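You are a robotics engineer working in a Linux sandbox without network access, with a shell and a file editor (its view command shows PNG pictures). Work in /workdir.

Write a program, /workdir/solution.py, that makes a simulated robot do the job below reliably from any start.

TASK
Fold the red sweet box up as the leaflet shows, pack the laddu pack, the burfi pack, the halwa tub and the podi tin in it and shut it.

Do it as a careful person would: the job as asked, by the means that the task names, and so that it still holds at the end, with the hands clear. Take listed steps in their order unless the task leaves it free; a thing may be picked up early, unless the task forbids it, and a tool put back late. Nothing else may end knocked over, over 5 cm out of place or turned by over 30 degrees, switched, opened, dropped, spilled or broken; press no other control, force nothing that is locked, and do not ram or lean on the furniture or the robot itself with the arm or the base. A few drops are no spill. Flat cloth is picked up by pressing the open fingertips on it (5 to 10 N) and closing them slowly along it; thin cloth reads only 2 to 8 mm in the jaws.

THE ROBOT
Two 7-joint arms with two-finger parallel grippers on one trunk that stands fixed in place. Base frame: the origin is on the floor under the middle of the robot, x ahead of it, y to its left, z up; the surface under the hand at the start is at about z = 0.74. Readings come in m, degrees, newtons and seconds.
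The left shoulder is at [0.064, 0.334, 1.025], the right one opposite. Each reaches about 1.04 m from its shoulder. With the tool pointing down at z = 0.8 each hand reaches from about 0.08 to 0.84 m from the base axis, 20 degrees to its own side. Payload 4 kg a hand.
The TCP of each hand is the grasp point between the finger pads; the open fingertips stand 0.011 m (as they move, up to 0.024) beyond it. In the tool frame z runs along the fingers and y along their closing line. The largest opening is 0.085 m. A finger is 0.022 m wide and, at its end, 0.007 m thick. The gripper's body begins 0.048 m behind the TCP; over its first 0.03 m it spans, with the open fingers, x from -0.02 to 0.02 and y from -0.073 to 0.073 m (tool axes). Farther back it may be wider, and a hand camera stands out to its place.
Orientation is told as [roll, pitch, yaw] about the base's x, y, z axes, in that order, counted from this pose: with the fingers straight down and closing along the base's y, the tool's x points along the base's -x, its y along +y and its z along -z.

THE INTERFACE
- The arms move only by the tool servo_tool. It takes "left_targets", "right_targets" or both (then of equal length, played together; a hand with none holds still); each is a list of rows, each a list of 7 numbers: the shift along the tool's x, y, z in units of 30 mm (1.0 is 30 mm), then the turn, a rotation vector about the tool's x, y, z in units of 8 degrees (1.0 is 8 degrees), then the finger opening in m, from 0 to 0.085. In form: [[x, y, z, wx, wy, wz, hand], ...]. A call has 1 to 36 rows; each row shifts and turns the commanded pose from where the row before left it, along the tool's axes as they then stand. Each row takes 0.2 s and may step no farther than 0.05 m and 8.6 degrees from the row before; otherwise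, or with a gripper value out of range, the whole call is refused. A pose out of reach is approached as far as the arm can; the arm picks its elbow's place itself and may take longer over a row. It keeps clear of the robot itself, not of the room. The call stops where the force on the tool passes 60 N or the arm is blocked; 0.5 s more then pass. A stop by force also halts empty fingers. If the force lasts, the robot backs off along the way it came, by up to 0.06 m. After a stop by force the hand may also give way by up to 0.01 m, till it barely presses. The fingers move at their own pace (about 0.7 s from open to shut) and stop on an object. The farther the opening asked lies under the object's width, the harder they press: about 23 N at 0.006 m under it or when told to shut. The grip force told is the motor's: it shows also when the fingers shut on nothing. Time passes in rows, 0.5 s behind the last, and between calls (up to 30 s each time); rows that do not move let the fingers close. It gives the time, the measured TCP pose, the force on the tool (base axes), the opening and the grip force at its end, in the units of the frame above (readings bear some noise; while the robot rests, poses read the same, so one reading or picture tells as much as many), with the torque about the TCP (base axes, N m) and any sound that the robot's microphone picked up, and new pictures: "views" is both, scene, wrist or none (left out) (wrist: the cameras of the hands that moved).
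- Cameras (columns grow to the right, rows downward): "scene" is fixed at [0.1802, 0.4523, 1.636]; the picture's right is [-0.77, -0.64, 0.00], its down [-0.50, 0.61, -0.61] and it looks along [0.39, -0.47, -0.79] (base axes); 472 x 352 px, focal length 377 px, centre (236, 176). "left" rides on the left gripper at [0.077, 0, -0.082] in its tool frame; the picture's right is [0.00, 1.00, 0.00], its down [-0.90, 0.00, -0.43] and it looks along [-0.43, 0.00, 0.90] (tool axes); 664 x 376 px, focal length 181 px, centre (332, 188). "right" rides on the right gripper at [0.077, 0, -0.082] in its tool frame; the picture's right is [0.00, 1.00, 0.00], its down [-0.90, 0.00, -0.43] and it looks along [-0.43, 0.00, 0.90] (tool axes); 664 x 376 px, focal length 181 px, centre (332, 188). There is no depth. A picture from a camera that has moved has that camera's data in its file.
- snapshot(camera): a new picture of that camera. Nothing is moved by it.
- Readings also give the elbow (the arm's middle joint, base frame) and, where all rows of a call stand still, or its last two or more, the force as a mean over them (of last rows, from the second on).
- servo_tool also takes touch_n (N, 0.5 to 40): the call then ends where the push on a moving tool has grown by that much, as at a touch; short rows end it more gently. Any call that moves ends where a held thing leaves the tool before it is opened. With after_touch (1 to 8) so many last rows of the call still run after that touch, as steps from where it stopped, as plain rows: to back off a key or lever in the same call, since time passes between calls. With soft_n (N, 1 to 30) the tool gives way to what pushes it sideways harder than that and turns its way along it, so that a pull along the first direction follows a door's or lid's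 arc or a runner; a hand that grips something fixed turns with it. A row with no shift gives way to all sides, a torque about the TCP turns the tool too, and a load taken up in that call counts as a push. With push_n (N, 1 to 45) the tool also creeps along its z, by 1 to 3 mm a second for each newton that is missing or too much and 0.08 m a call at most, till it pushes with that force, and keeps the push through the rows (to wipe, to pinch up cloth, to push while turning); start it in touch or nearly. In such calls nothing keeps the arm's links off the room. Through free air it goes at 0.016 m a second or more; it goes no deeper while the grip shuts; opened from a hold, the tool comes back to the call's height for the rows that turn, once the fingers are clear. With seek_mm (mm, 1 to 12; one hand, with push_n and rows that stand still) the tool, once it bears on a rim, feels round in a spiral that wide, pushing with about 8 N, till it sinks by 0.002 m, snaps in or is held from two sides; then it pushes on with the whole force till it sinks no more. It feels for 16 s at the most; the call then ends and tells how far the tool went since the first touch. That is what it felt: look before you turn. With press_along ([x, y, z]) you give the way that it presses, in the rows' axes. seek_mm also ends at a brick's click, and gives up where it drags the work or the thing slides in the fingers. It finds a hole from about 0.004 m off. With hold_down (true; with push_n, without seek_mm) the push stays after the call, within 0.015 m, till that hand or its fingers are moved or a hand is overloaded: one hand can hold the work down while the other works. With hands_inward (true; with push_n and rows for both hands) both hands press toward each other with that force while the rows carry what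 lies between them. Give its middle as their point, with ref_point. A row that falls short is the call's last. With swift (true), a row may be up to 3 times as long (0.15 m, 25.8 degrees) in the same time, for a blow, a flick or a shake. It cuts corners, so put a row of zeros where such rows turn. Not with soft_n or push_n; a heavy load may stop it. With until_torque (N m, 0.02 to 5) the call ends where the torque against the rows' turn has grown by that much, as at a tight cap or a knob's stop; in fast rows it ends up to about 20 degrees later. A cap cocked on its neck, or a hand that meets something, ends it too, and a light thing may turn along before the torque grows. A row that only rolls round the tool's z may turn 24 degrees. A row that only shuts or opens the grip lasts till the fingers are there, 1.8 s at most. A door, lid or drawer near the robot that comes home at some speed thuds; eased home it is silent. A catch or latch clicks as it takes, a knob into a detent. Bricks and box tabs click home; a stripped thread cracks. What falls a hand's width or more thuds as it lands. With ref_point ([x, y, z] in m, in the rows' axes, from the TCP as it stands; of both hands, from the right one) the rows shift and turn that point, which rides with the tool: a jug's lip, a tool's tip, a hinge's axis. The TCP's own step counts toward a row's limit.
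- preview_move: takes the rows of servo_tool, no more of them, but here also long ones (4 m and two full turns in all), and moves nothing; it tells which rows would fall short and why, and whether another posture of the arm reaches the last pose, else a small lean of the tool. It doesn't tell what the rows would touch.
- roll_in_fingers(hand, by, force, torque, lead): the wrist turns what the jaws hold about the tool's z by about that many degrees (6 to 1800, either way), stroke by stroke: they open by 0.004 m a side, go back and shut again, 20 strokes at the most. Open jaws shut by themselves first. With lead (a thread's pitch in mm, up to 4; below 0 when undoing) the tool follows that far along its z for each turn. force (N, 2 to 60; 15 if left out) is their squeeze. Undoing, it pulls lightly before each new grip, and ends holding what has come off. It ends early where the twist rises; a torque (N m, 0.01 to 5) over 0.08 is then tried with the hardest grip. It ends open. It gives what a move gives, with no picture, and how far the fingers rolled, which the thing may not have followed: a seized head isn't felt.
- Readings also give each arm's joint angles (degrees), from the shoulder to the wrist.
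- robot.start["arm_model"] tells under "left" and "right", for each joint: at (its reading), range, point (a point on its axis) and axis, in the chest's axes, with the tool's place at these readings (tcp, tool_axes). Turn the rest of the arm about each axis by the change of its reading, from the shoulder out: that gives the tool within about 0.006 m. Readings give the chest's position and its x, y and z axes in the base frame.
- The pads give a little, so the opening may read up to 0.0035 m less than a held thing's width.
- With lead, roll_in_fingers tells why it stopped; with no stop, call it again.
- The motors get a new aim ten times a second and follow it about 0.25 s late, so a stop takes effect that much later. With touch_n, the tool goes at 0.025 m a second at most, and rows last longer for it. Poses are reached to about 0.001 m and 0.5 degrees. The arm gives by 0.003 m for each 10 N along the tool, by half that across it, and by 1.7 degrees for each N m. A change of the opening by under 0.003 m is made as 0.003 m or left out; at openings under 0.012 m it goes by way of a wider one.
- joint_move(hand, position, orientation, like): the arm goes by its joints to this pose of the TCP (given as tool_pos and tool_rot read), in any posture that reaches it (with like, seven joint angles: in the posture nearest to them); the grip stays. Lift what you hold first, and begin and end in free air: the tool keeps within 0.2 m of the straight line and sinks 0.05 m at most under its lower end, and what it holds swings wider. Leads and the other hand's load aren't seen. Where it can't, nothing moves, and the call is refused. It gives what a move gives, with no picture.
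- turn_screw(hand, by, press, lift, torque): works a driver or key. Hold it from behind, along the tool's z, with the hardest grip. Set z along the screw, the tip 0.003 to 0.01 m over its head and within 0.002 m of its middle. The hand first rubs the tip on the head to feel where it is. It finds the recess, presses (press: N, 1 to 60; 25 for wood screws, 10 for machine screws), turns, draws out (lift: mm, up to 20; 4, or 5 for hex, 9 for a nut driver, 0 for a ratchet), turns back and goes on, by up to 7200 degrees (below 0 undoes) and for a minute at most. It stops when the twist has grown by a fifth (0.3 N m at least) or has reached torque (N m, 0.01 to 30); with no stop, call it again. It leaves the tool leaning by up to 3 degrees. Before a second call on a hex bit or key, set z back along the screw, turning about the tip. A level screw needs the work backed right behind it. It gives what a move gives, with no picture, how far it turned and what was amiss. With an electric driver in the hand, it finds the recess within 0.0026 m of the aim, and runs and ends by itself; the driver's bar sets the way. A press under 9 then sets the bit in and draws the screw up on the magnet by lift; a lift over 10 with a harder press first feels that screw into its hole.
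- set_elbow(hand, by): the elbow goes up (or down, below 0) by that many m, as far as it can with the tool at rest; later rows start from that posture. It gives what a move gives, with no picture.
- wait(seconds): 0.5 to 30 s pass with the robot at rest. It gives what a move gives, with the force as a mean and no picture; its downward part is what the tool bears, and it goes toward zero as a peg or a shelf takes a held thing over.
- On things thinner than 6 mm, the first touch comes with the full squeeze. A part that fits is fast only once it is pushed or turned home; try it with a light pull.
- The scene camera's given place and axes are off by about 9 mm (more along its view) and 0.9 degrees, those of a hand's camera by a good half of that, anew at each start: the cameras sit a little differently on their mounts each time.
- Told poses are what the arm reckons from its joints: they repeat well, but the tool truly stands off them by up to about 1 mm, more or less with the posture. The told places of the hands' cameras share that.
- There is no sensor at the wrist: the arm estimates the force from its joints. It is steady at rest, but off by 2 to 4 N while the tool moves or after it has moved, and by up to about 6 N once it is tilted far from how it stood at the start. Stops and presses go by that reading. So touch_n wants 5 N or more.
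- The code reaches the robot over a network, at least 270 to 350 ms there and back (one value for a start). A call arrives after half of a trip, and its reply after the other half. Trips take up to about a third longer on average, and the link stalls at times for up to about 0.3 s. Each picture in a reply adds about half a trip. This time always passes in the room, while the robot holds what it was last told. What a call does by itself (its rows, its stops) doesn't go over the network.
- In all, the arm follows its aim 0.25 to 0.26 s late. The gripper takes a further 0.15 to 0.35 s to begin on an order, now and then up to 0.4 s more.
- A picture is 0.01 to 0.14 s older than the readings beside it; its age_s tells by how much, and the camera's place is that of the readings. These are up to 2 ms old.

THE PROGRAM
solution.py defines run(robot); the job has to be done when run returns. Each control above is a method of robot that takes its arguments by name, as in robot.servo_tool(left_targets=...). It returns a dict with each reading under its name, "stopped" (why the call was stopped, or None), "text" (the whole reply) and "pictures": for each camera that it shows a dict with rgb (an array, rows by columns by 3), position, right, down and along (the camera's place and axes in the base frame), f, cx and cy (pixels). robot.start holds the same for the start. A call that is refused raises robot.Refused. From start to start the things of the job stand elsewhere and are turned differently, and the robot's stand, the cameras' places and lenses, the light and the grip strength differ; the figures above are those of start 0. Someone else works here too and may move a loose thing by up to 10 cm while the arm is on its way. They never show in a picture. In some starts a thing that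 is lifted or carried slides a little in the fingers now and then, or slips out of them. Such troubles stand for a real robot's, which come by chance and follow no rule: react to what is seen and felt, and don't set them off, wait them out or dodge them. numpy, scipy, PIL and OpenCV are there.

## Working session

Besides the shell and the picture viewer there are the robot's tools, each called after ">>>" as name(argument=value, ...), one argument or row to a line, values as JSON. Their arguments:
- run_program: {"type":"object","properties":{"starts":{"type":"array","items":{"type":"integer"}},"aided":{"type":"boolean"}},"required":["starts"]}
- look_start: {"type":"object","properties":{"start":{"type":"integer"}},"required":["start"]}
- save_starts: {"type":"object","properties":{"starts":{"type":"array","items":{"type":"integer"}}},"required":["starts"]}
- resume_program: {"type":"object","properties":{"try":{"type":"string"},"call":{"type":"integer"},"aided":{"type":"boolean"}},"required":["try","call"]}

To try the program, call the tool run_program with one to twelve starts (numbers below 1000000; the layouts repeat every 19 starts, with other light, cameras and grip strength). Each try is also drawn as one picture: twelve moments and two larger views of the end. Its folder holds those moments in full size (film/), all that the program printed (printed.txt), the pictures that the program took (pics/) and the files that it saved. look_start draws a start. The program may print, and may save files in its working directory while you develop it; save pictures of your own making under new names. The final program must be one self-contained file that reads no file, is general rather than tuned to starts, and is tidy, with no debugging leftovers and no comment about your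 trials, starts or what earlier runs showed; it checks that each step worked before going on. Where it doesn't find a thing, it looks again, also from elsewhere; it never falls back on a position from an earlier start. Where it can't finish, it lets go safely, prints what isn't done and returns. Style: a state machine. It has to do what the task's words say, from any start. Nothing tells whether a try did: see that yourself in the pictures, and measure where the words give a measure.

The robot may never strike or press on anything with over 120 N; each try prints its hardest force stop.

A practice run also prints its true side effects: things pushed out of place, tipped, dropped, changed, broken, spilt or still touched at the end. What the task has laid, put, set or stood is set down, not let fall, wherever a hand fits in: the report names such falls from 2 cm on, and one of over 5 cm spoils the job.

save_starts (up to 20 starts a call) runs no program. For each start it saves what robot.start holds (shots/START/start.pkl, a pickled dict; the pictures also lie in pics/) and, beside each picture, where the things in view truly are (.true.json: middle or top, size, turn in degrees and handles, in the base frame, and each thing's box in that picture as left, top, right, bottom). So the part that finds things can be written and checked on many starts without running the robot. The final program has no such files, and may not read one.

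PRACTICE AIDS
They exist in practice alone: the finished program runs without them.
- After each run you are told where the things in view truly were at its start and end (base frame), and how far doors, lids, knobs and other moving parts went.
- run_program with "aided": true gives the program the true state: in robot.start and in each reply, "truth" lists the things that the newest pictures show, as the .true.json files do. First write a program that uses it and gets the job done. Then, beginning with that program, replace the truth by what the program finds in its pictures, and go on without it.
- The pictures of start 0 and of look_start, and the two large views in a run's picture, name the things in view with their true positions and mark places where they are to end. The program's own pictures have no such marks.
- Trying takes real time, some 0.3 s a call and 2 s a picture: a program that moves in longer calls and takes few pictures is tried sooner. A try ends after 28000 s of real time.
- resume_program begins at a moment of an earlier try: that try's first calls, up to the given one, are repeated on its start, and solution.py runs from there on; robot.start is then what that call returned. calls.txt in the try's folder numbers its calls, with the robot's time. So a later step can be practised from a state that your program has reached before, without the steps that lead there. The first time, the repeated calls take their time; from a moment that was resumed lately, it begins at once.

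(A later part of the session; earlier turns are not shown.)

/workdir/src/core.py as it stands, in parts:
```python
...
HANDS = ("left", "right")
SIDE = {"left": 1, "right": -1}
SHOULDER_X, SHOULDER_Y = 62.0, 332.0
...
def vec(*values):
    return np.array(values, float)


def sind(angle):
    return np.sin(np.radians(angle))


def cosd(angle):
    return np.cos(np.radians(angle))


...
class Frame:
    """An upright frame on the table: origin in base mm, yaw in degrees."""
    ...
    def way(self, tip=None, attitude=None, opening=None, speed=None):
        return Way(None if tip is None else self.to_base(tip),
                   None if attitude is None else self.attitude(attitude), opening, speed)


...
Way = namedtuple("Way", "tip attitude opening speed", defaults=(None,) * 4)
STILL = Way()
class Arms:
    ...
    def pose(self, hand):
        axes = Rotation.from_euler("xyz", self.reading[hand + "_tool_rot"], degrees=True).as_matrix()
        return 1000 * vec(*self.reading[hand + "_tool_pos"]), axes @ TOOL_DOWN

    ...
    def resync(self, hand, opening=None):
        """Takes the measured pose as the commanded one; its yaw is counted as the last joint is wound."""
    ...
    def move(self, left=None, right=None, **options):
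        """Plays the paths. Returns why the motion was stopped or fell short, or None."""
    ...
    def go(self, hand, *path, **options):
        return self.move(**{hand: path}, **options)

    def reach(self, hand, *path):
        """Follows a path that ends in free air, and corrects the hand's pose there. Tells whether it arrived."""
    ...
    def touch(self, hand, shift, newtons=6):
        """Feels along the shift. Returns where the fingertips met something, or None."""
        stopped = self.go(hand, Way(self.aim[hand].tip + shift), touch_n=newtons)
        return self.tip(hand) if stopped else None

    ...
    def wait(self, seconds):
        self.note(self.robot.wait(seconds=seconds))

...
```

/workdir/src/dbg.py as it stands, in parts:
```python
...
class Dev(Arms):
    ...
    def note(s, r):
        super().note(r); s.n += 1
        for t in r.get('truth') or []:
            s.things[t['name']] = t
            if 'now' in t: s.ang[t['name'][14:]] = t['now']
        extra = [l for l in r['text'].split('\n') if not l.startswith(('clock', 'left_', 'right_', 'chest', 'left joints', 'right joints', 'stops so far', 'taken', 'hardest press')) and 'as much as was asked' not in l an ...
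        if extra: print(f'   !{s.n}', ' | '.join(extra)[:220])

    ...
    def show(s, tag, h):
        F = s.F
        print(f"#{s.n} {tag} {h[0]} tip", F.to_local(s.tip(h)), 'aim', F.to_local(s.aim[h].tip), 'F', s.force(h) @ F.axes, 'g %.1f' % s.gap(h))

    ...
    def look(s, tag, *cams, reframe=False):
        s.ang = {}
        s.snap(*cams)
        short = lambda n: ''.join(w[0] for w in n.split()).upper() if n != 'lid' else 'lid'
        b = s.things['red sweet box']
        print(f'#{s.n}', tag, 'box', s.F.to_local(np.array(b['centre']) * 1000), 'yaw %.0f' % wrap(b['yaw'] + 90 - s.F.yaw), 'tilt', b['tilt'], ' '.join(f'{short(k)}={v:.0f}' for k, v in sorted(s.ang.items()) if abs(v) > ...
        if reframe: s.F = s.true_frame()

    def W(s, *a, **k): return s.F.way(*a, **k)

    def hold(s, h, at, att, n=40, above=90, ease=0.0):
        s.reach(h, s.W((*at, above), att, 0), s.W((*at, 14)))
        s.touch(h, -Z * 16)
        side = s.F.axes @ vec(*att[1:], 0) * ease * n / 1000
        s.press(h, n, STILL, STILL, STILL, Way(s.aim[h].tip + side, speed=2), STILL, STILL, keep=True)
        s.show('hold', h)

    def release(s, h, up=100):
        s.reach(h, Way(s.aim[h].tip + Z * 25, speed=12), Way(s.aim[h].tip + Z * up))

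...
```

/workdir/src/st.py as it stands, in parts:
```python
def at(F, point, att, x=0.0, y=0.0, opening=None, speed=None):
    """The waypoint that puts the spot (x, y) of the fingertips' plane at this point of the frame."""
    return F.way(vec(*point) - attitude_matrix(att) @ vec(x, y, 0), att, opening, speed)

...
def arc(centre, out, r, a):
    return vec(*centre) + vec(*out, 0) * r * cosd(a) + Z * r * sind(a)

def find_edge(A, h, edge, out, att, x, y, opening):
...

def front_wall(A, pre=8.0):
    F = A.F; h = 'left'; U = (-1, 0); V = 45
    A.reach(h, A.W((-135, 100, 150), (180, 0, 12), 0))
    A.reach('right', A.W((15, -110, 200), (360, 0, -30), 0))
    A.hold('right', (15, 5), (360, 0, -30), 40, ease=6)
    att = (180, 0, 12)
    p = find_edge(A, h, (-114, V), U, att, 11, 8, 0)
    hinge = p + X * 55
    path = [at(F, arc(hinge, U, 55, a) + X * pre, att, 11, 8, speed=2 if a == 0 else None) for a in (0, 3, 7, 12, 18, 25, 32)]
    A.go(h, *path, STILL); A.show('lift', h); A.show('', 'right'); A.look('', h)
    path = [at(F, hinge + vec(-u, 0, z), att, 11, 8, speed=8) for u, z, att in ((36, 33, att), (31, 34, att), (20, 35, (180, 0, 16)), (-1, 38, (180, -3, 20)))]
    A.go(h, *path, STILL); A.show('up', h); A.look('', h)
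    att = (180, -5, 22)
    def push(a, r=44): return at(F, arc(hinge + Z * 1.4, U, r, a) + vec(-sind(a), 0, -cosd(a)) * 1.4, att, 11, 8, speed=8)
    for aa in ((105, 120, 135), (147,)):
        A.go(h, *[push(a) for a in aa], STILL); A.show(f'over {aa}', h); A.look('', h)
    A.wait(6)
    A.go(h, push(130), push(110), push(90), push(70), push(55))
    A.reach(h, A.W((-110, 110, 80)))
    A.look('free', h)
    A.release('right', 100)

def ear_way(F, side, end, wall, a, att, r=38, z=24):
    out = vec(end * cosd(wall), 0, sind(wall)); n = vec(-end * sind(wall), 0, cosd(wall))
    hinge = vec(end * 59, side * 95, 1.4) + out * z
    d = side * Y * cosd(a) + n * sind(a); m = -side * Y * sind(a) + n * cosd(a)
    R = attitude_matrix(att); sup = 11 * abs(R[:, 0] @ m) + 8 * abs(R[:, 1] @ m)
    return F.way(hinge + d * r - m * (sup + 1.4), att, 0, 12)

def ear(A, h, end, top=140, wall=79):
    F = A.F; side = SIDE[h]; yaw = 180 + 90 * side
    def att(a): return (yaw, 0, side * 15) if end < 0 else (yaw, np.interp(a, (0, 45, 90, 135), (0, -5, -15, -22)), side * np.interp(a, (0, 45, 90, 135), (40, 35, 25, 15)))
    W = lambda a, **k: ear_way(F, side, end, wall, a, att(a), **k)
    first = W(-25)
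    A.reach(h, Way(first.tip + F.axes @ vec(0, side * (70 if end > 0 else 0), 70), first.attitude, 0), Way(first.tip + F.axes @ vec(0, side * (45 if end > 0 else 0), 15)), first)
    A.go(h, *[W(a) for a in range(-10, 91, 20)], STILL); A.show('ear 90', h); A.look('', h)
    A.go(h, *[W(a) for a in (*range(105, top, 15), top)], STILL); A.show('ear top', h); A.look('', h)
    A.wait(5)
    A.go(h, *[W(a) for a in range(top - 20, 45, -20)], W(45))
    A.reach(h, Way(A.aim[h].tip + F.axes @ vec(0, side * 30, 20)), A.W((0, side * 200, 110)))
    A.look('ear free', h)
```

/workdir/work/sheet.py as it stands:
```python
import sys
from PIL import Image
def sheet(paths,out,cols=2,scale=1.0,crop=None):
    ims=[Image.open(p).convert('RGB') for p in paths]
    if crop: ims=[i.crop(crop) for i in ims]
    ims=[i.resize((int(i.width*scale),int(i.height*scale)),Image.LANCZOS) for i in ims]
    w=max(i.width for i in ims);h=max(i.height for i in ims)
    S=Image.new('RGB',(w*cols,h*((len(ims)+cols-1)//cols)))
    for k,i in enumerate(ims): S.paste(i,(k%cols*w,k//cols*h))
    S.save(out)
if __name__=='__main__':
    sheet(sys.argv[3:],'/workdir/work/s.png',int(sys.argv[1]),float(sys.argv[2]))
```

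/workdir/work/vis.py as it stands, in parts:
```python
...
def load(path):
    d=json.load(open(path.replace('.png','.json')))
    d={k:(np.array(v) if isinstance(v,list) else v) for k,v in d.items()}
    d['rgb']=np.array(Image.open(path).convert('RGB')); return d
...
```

View /workdir/work/leaf.png

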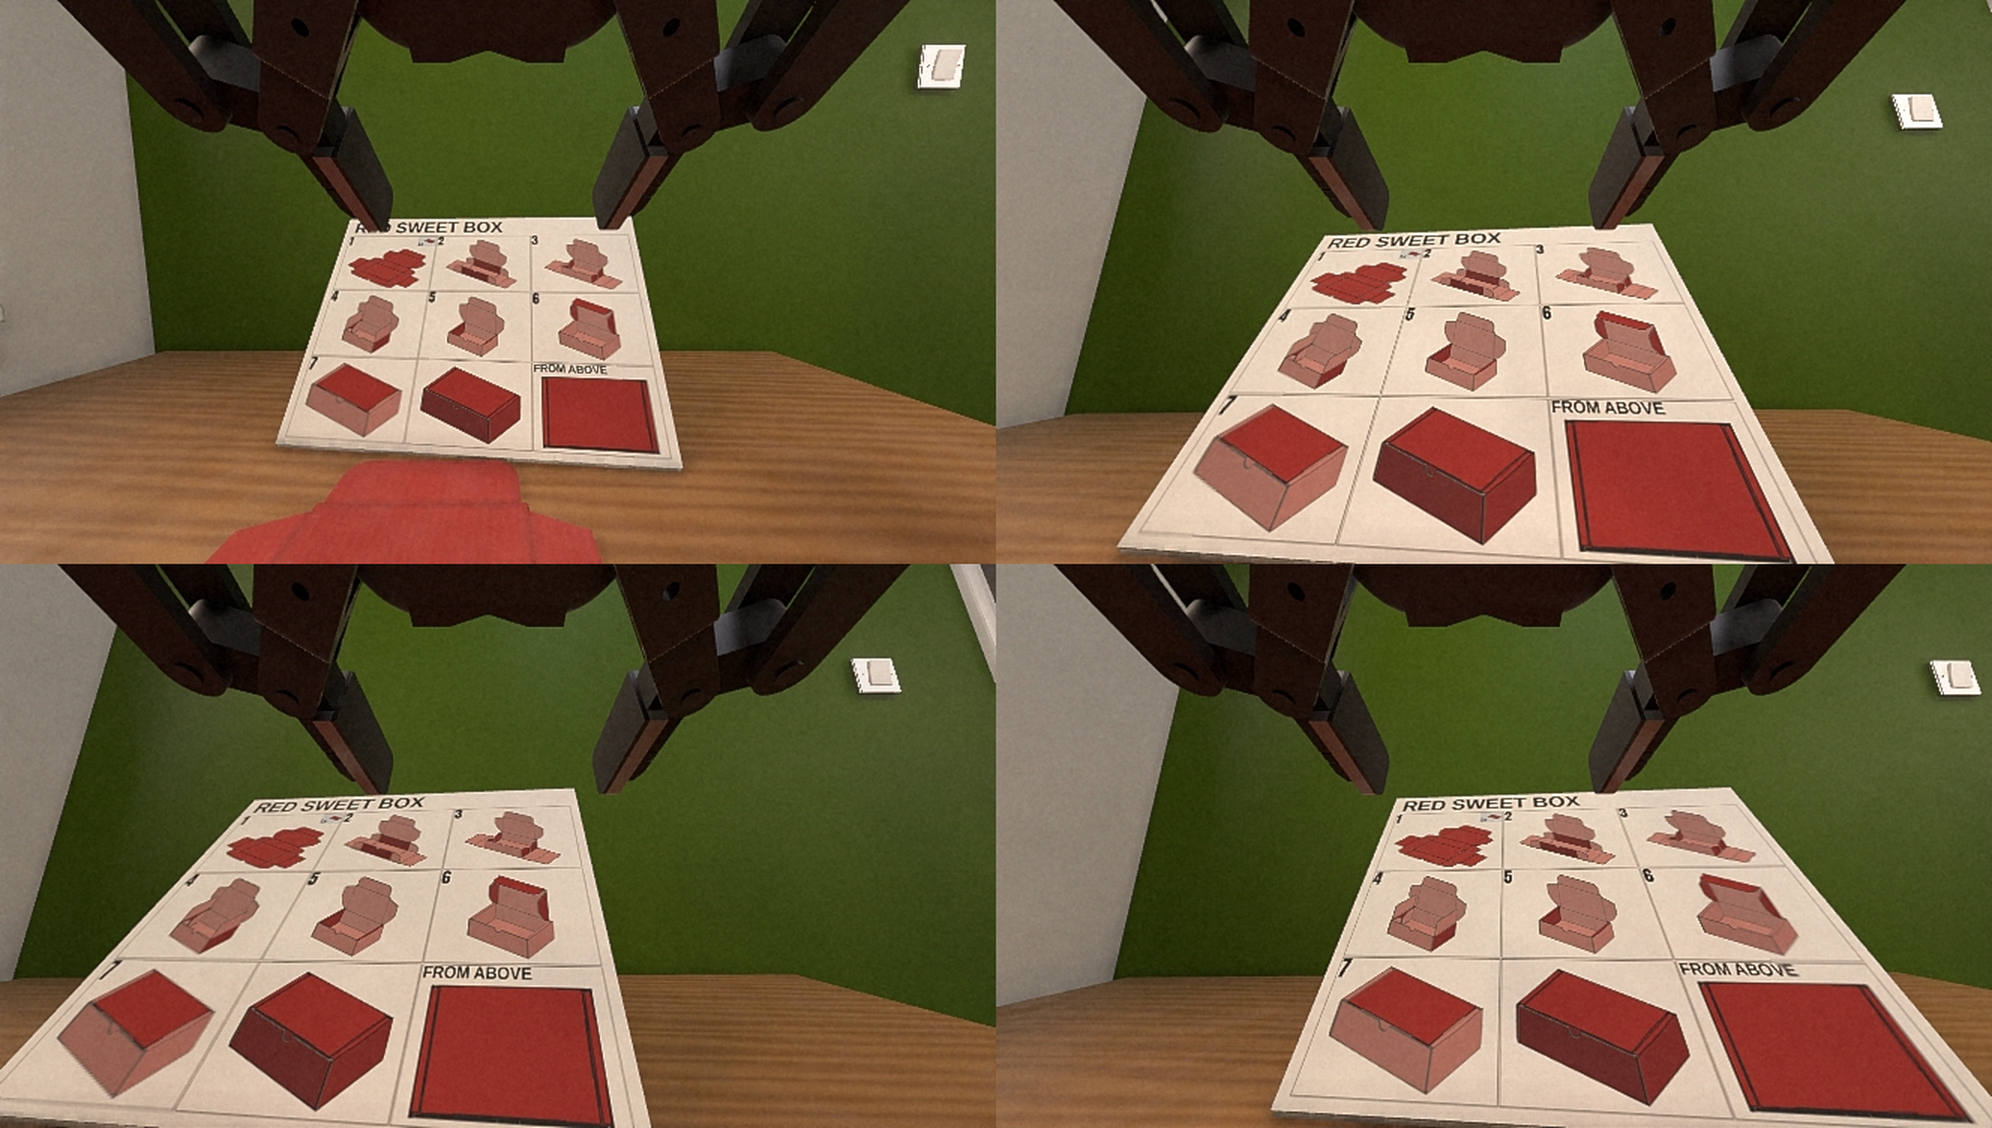

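View /workdir/work/maps.png

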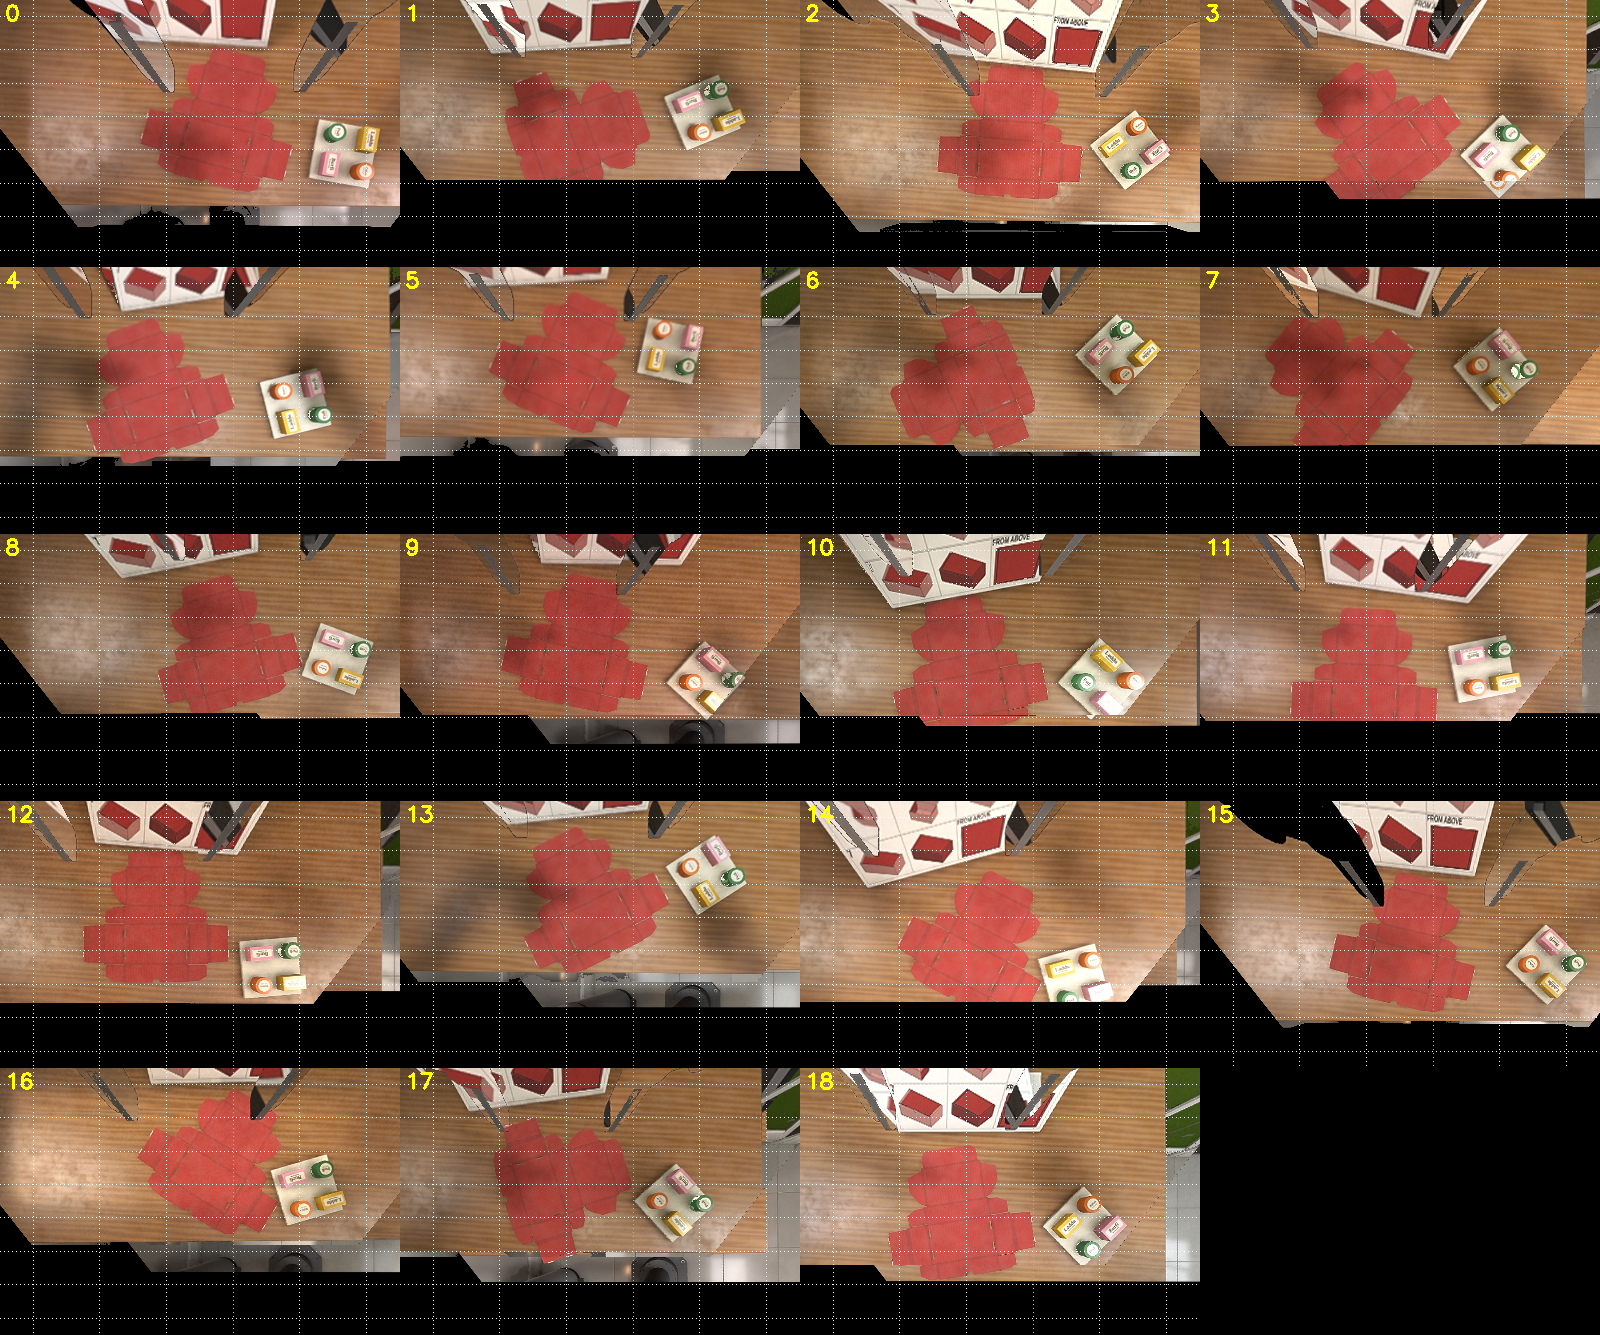

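```bash
cd /workdir; python3 work/sheet.py 4 1.0 shots/{2,7,9,12,0,13,16,1,3,4,5,6}/pics/000_scene.png 2>&1 || ls shots/2 shots/2/pics; cat runs/018_start2/printed.txt | head -30
```

```text
#11 dragged 12 12 box [-90.   0.   2.] yaw -18 tilt 0 BW=73 FW=1 LBE=-1 lid=-11 TF=-6
#18 hold r tip [15.7  6.8  3.8] aim [15.7  6.8  3.8] F [-0.8 -6.9 38.7] g 0.0
#22 edge l tip [-131.7   53.2    1.2] aim [-131.7   53.2    1.2] F [-0.9 -0.2  1.3] g 0.0
   spot [-120.7   45.3    2.9]
#23 lift l tip [-115.5   52.6   30.3] aim [-115.4   53.2   30.3] F [-1.   2.1  0. ] g 0.0
#23  r tip [15.7  7.   3.8] aim [15.7  6.8  3.8] F [-0.9 -6.5 38.6] g 0.0
#24  box [-0.6  1.9  1. ] yaw 0 tilt 0 BW=73 FW=1 LBE=-1 lid=-11 RBE=-1
#25 up l tip [-76.   52.8  37.7] aim [-75.6  52.8  37.6] F [0.9 1.2 1.5] g 0.0
#26  box [-0.6  1.9  1. ] yaw 0 tilt 0 BW=73 FW=1 LBE=-1 lid=-11 RBE=-1
#27 over (105, 120, 135) l tip [-46.8  52.   32.7] aim [-46.4  52.6  32.4] F [0.2 1.1 1.9] g 0.0
#28  box [-0.6  1.9  1. ] yaw 0 tilt 0 BW=73 FW=1 LBE=-1 lid=-11 RBE=-1
#29 over (147,) l tip [-40.5  52.5  25.9] aim [-40.4  52.6  25.5] F [0.6 0.6 1.4] g 0.0
#30  box [0.3 2.2 1. ] yaw 0 tilt 0 BW=73 FW=1 LBE=-1 lid=-11 RBE=-1
   !32 the left upper arm leant on something, up to 10 N
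   !33 the left upper arm leant on something, up to 55 N | hardest press of base, trunk or arm so far: 54 N | stopped in row 2 (left hand): the arm was blocked (upper arm on something outside); the commanded pose is now the mea
#34 free box [-0.9  2.9  1. ] yaw 0 tilt 0 BW=73 FW=1 LBE=-1 lid=-11 RBE=-1
   !35 hardest press of base, trunk or arm so far: 54 N
   !36 hardest press of base, trunk or arm so far: 54 N
   !37 hardest press of base, trunk or arm so far: 54 N
   !38 hardest press of base, trunk or arm so far: 54 N
   !39 hardest press of base, trunk or arm so far: 54 N
#39 hold r tip [  0.8 -28.2   2.9] aim [  0.8 -28.2   2.9] F [-0.5 -3.9 23.7] g 0.0
   !40 hardest press of base, trunk or arm so far: 54 N
   !41 hardest press of base, trunk or arm so far: 54 N
   !42 hardest press of base, trunk or arm so far: 54 N
#42 ear 90 l tip [-26.  108.   32.6] aim [-26.3 107.   32.2] F [-2.2  1.1  0.2] g 0.0
#43  box [-0.3  4.1  1. ] yaw 0 tilt 0 BW=73 FW=1 LBE=-1 RBE=-1
   !44 hardest press of base, trunk or arm so far: 54 N
#44 ear top l tip [-29.   75.5  31.9] aim [-29.2  74.8  31.6] F [ 0.5  1.1 -0.4] g 0.0
#45  box [-0.3  4.1  1. ] yaw 0 tilt 0 BW=73 FW=1 LBE=-1 RBE=-1
```

View /workdir/work/s.png

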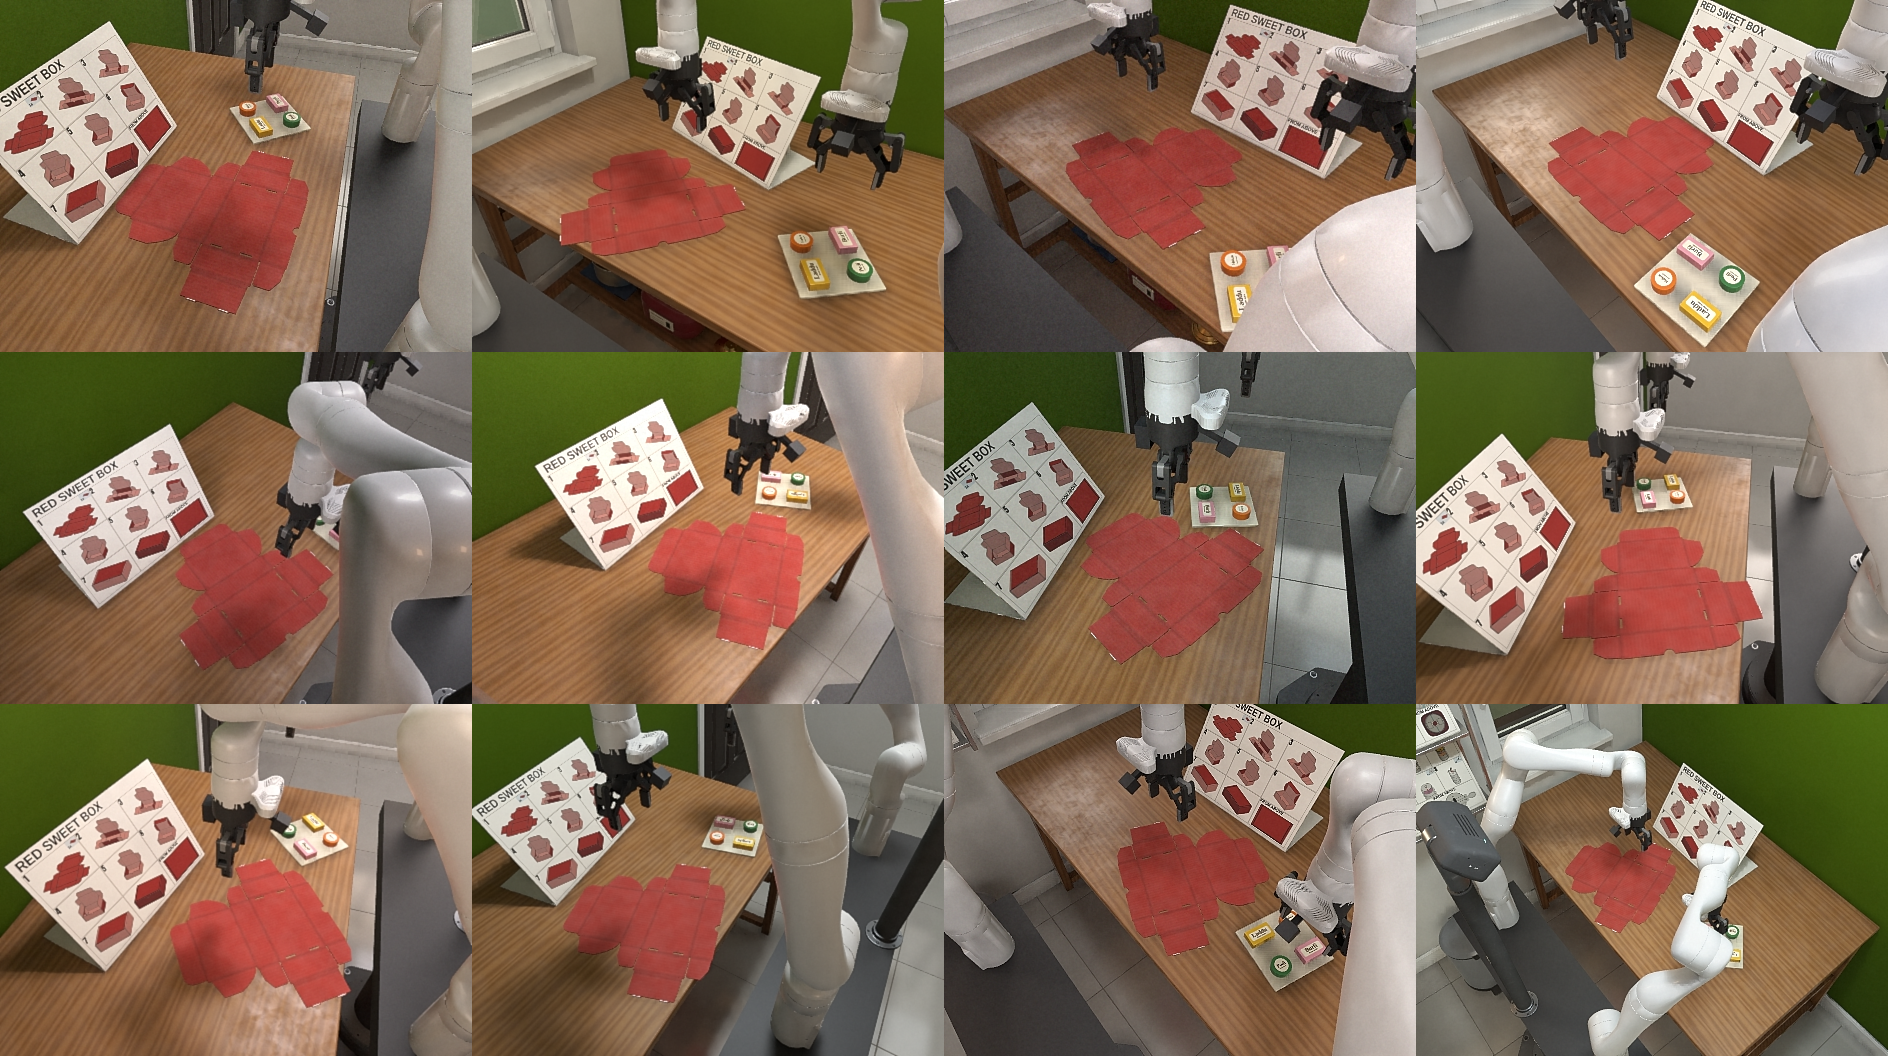

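```bash
cd /workdir; cat src/t9.py; cat runs/019_start2/printed.txt | cut -c1-250 | head -20; python3 - <<'E'
import pickle,numpy as np
np.set_printoptions(precision=3,suppress=True)
for s in range(19):
    d=pickle.load(open(f'shots/{s}/start.pkl','rb'))
    c=d['pictures']['scene']
    print(s,np.array(c['position']),c['rgb'].shape,round(c['f']),'L',d['left_tool_pos'],d['left_elbow'],'R',d['right_tool_pos'],d['right_elbow'], d['chest position'], d['pictures']['left']['rgb'].shape, round(d['pictures']['left']['f']))
E
```

```text
def run(robot):
    A = Dev(robot)
    print(A.reading['left_elbow'], A.reading['right_elbow']); A.joints('blocked')
    A.release('right', 150)
    A.unwind('right', vec(450, -200, 1050), 270)
    A.reach('right', Way((430, 60, 1150), (270, 0, -95), OPEN)); A.snap('right')
    A.reach('right', Way((430, 60, 1250), (270, 20, -120), OPEN)); A.snap('right'); A.joints('')
   !1 the left upper arm leant on something, up to 55 N | stopped in row 2 (left hand): the arm was blocked (upper arm on something outside); the commanded pose is now the measured one
[0.209, 0.5301, 1.364] [0.3031, -0.0972, 1.277]
blocked [[-51.9, 36.8, -36.4, 131.5, 0.7, 28.0, 37.9], [44.7, 53.4, -14.4, 92.3, 3.0, 4.5, 109.1]]
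 [[-51.9, 36.8, -36.4, 131.5, 0.7, 28.0, 37.9], [-5.3, 44.5, -32.2, 108.2, -102.2, 94.0, 142.2]]
0 [0.18  0.452 1.636] (352, 472, 3) 377 L [0.3766, -0.0004, 1.0041] [0.1849, 0.228, 1.4128] R [0.4797, -0.5315, 1.0344] [0.2371, -0.3409, 1.406] [-0.0, -0.0001, 1.0248] (376, 664, 3) 181
1 [0.312 0.752 1.398] (352, 472, 3) 362 L [0.5134, 0.177, 0.9886] [0.274, 0.3599, 1.3861] R [0.5355, -0.256, 0.9771] [0.287, -0.4317, 1.3639] [0.0002, -0.0001, 1.025] (376, 664, 3) 181
2 [0.245 0.606 1.405] (352, 472, 3) 397 L [0.3758, 0.0018, 1.0449] [0.1719, 0.233, 1.419] R [0.4513, -0.4351, 1.0493] [0.1889, -0.2731, 1.4213] [-0.0001, -0.0, 1.0248] (376, 664, 3) 181
3 [0.376 0.672 1.501] (352, 472, 3) 368 L [0.5114, 0.1849, 0.9978] [0.2772, 0.3809, 1.3818] R [0.4801, -0.2547, 1.054] [0.247, -0.4661, 1.3761] [-0.0, 0.0002, 1.0247] (376, 664, 3) 181
4 [0.07  0.694 1.479] (352, 472, 3) 364 L [0.4828, 0.249, 1.0664] [0.1881, 0.345, 1.4251] R [0.4884, -0.2399, 1.0377] [0.245, -0.4341, 1.3888] [0.0001, 0.0001, 1.0247] (376, 664, 3) 181
5 [ 0.177 -0.268  1.596] (352, 472, 3) 386 L [0.5069, 0.1954, 1.0488] [0.239, 0.3539, 1.4047] R [0.5162, -0.17, 1.0186] [0.2669, -0.3518, 1.3899] [-0.0001, 0.0, 1.0247] (376, 664, 3) 181
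6 [-0.103 -0.726  2.233] (352, 472, 3) 484 L [0.5229, 0.1484, 1.0001] [0.281, 0.3361, 1.3828] R [0.4881, -0.2402, 0.9941] [0.2501, -0.4291, 1.387] [0.0, 0.0001, 1.025] (376, 664, 3) 181
7 [-0.093 -0.285  1.385] (352, 472, 3) 409 L [0.5138, 0.1785, 0.9816] [0.2771, 0.3639, 1.384] R [0.5164, -0.1669, 0.9785] [0.286, -0.36, 1.378] [-0.0001, 0.0001, 1.0248] (376, 664, 3) 181
8 [ 0.076 -0.766  1.433] (352, 472, 3) 484 L [0.5428, -0.0307, 1.0644] [0.307, 0.173, 1.3259] R [0.4971, -0.5255, 0.9838] [0.2689, -0.3318, 1.3899] [-0.0001, -0.0, 1.0248] (376, 664, 3) 181
9 [-0.058 -0.458  1.43 ] (352, 472, 3) 461 L [0.5058, 0.1995, 0.9787] [0.2551, 0.3561, 1.3959] R [0.4529, -0.2998, 1.0653] [0.214, -0.5038, 1.376] [-0.0002, -0.0001, 1.0248] (376, 664, 3) 181
10 [ 0.22  -0.004  1.752] (352, 472, 3) 320 L [0.5106, 0.1861, 0.9952] [0.2648, 0.362, 1.3911] R [0.5006, -0.211, 1.0515] [0.2451, -0.3909, 1.398] [0.0, 0.0, 1.0248] (376, 664, 3) 181
11 [-0.154 -0.37   1.834] (352, 472, 3) 484 L [0.4927, 0.2295, 0.9951] [0.2531, 0.415, 1.3889] R [0.5135, -0.1782, 0.9858] [0.282, -0.374, 1.3789] [-0.0, 0.0001, 1.0248] (376, 664, 3) 181
12 [ 0.015 -0.369  1.431] (352, 472, 3) 413 L [0.4655, 0.2803, 1.044] [0.203, 0.4451, 1.404] R [0.5056, -0.1996, 1.0493] [0.2529, -0.3829, 1.395] [0.0001, -0.0001, 1.0248] (376, 664, 3) 181
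13 [0.211 0.598 1.457] (352, 472, 3) 345 L [0.5259, 0.1372, 1.032] [0.285, 0.3351, 1.3811] R [0.4635, -0.2836, 1.0687] [0.2221, -0.485, 1.381] [-0.0002, 0.0001, 1.0248] (376, 664, 3) 181
14 [-0.123  0.611  1.483] (352, 472, 3) 373 L [0.475, 0.2644, 1.0579] [0.1801, 0.356, 1.427] R [0.5169, -0.1665, 1.0438] [0.2661, -0.3529, 1.391] [-0.0, -0.0002, 1.0248] (376, 664, 3) 181
15 [0.343 0.555 1.531] (352, 472, 3) 357 L [0.3758, -0.0041, 0.9973] [0.183, 0.22, 1.4121] R [0.5109, -0.569, 0.9873] [0.285, -0.3661, 1.3791] [0.0001, 0.0001, 1.0246] (376, 664, 3) 181
16 [0.4   0.614 1.398] (352, 472, 3) 384 L [0.5307, 0.1174, 1.0193] [0.2908, 0.3159, 1.3761] R [0.4626, -0.2854, 1.0506] [0.2319, -0.4989, 1.37] [0.0001, 0.0001, 1.0248] (376, 664, 3) 181
17 [0.135 0.742 1.435] (352, 472, 3) 408 L [0.4897, 0.2355, 1.001] [0.2319, 0.39, 1.404] R [0.4443, -0.1159, 1.0788] [0.1969, -0.308, 1.422] [0.0, -0.0001, 1.0248] (376, 664, 3) 181
18 [0.258 0.748 1.454] (352, 472, 3) 338 L [0.47, 0.2714, 1.0137] [0.2269, 0.4609, 1.3883] R [0.443, -0.1233, 1.0769] [0.1989, -0.3178, 1.422] [0.0, -0.0001, 1.0247] (376, 664, 3) 181
```

```bash
cd /workdir; ls runs/019_start2/pics; python3 work/sheet.py 2 1.5 shots/6/pics/000_scene.png shots/11/pics/000_scene.png runs/019_start2/pics/*right.png
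```

```text
142_right.json
142_right.png
144_right.json
144_right.png
```

View /workdir/work/s.png

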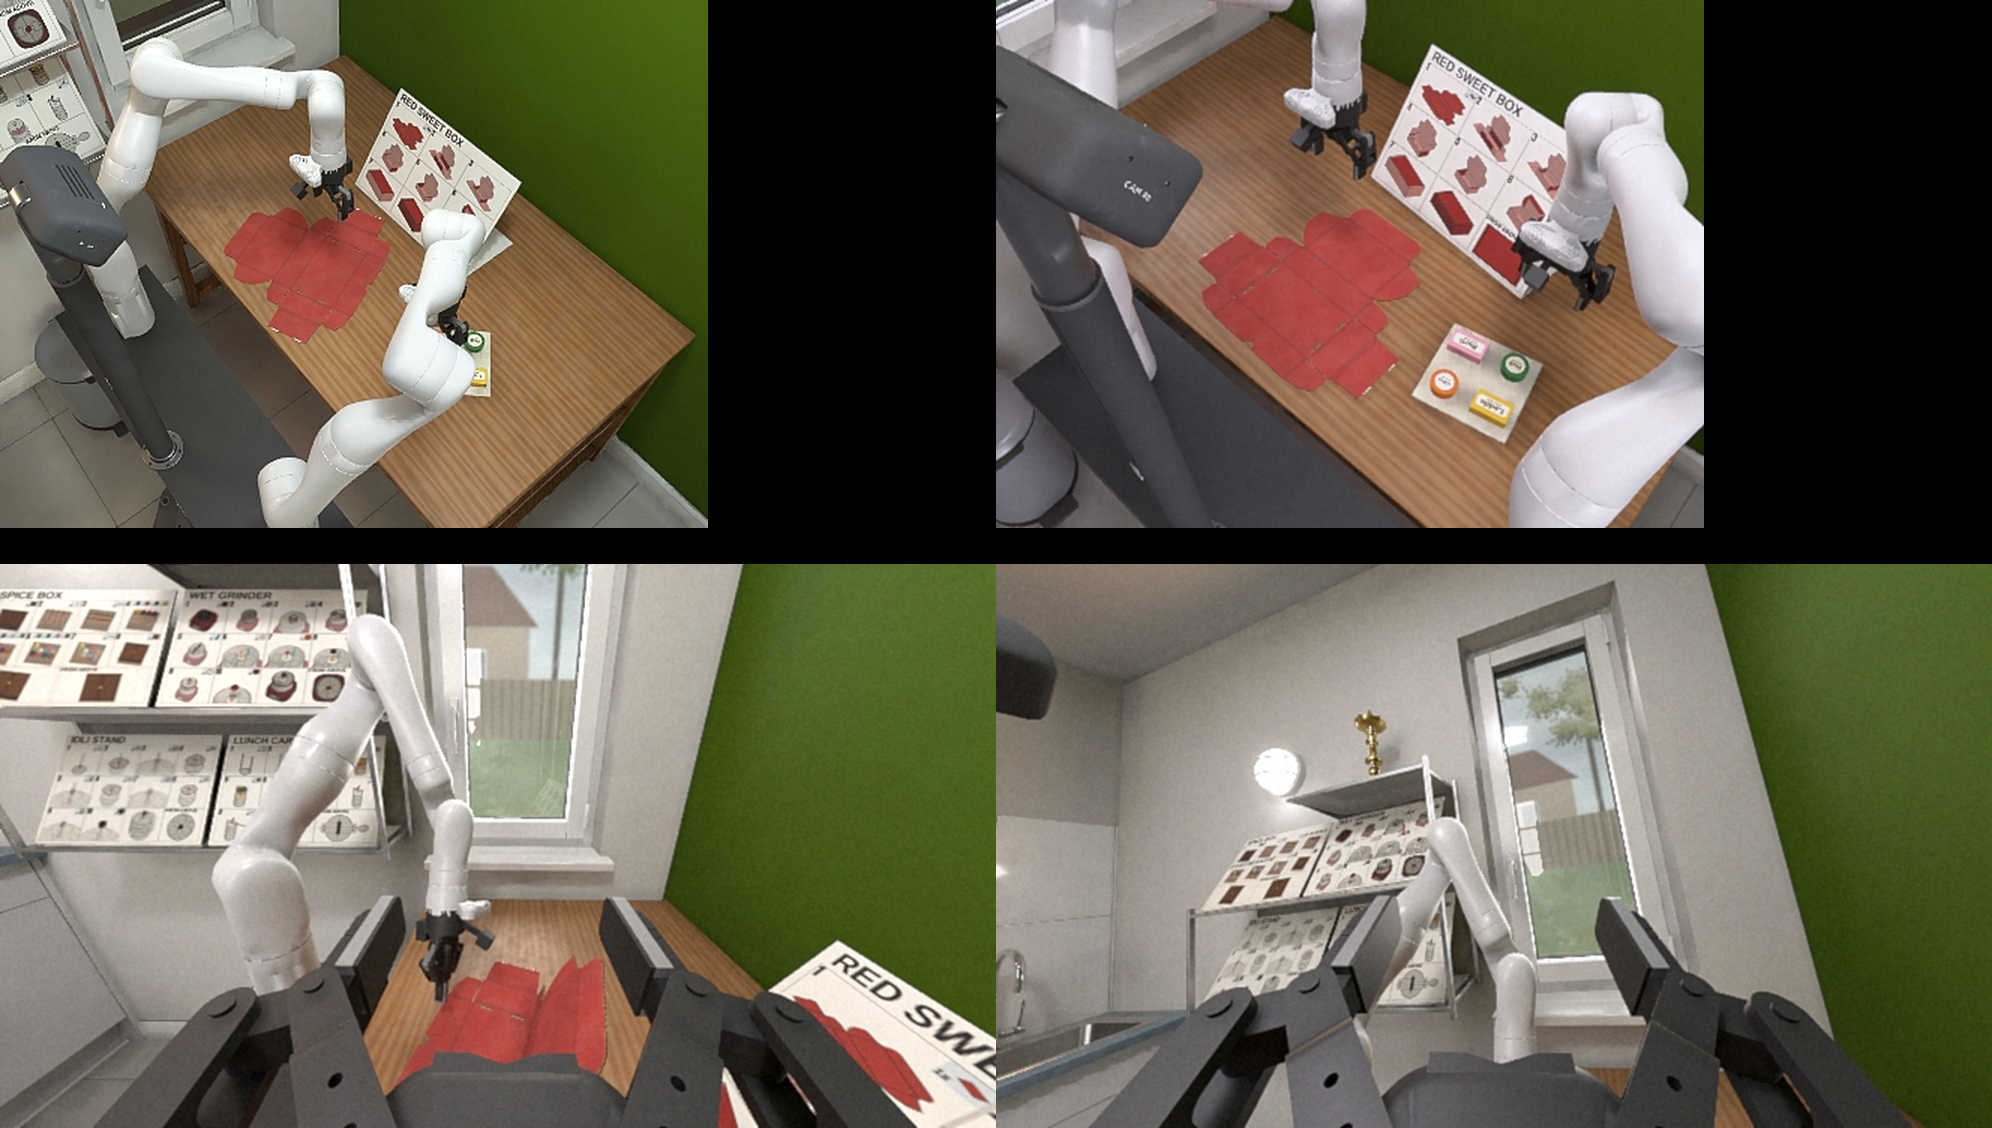

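```bash
cd /workdir
cd src; python3 - <<'E'
import re
s=open('dbg.py').read()
s=s.replace("if extra: print(","extra = [l for l in extra if not l.startswith('hardest')]\n        if extra: print(")
s+='''
    def swivel(s, h):
        place, axes = s.pose(h)
        S = vec(SHOULDER_X, SIDE[h] * SHOULDER_Y, 1025); W = place - axes[:, 2] * 309; E = 1000 * vec(*s.reading[h + '_elbow'])
        d = (W - S) / np.linalg.norm(W - S); side = np.cross(Z, d); side /= np.linalg.norm(side)
        return math.degrees(math.atan2((E - S) @ side, (E - S) @ np.cross(d, side))) * SIDE[h]

    def elbow(s, h):
        a = s.swivel(h)
        if abs(a) > 8:
            s.note(s.robot.set_elbow(hand=h, by=0.25)); s.resync(h)
        print(f'   elbow {h} {a:.0f} -> {s.swivel(h):.0f}', s.reading[h + '_elbow'], s.reading[h + '_joint angles'])

    def slide(s, target, pts=((0, 75), (0, -75)), pre=2.0, speed=12):
        atts = ((270, 0, 10), (90, 0, -10)); z = {}
        s.move(*[[s.W((*p, 100), a, 0), s.W((*p, 12))] for p, a in zip(pts, atts)])
        for h in HANDS:
            s.elbow(h); z[h] = s.touch(h, -Z * 16)[2] - 740; s.show('touch', h)
        s.move(*[[s.W((*p, z[h] - pre), a), STILL] for h, p, a in zip(HANDS, pts, atts)])
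        for h in HANDS: s.show('pressed', h)
        print(s.move(*[[target.way((*p, z[h] - pre), a, speed=speed), STILL] for h, p, a in zip(HANDS, pts, atts)]))
        s.F = target
        for h in HANDS: s.show('slid', h)
        for _ in range(2):
            if not s.move(*[[target.way((*p, 100), a), STILL] for p, a in zip(pts, atts)]): break
        s.look(f'slid {pre} {speed}', 'left', reframe=True)
'''
open('dbg.py','w').write(s)
s=open('st.py').read()
a=s.index('def front_wall'); b=s.index('def ear_way')
s=s[:a]+'''def front_wall(A, pre=8.0):
    F = A.F; h = 'left'; U = (-1, 0); V = 45
    A.reach(h, A.W((-135, 100, 150), (180, 0, 12), 0)); A.elbow(h)
    A.reach('right', A.W((-20, -110, 220), (90, 0, -15), 0)); A.reach('right', A.W((-20, -110, 220), (360, 0, -15), 0)); A.elbow('right')
    A.hold('right', (15, 5), (360, 0, -30), 40, ease=6)
    att = (180, 0, 12)
    p = find_edge(A, h, (-114, V), U, att, 11, -8, 0)
    hinge = p + X * 55; hinge[2] = 1.4
    path = [at(F, arc(hinge, U, 55, a) + X * pre, att, 11, -8, speed=2 if a == 0 else None) for a in (0, 3, 7, 12, 18, 25, 32)]
    A.go(h, *path, STILL); A.show('lift', h); A.show('', 'right'); A.look('', h)
    path = [at(F, hinge + vec(-u, 0, z), att, 11, -8, speed=8) for u, z, att in ((36, 33, att), (31, 34, att), (20, 35, (180, 0, 16)), (-1, 38, (180, -3, 20)))]
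    A.go(h, *path, STILL); A.show('up', h); A.look('', h)
    att = (180, -5, 22)
    def push(a, r=44): return at(F, arc(hinge, U, r, a) + vec(-sind(a), 0, -cosd(a)) * 1.4, att, 11, -8, speed=8)
    for aa in ((105, 120, 135), (147,)):
        A.go(h, *[push(a) for a in aa], STILL); A.show(f'over {aa}', h); A.look('', h)
    A.wait(6)
    A.go(h, push(130), push(110), push(90), push(70), push(55))
    A.reach(h, A.W((-110, 90, 100))); A.elbow(h)
    A.look('free', h)
    A.release('right', 100)

'''+s[b:]
s=s.replace("    A.go(h, *[W(a) for a in range(-10, 91, 20)], STILL); A.show('ear 90', h); A.look('', h)\n    A.go(h, *[W(a) for a in (*range(105, top, 15), top)], STILL)","    A.elbow(h)\n    A.go(h, *[W(a) for a in (*range(-10, 91, 20), *range(105, top, 15), top)], STILL)")
open('st.py','w').write(s)
open('t10.py','w').write('''
def run(robot):
    A = Dev(robot)
    A.reach('left', A.W((0, 150, 220), (270, 0, 0), 0)); A.elbow('left')
    A.reach('right', Way((350, -100, 980), (90, 0, -15), 0)); A.elbow('right')
    A.slide(Frame(450, 185, 740, 0))
    front_wall(A)
    A.hold('right', (0, -30), (360, 0, -22), 25, ease=6)
    A.reach('left', A.W((-40, 150, 120), (270, 0, 15))); A.elbow('left')
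    ear(A, 'left', -1); ear(A, 'left', 1)
    A.release('right', 120)
    A.reach('right', A.W((-70, -190, 150), (360, 0, -15))); A.reach('right', A.W((-70, -190, 150), (90, 0, -15))); A.elbow('right')
    A.reach('left', A.W((-30, 80, 200), (270, 0, 10))); A.reach('left', A.W((-30, 80, 200), (0, 0, 20))); A.elbow('left')
    A.hold('left', (0, 10), (0, 0, 20), 25, ease=6)
    ear(A, 'right', -1); ear(A, 'right', 1)
    A.release('left', 120); A.look('end', 'left', 'right', 'scene')
''')
E
cat core.py model.py dbg.py st.py t10.py > ../solution.py
```

```text
(no output)
```

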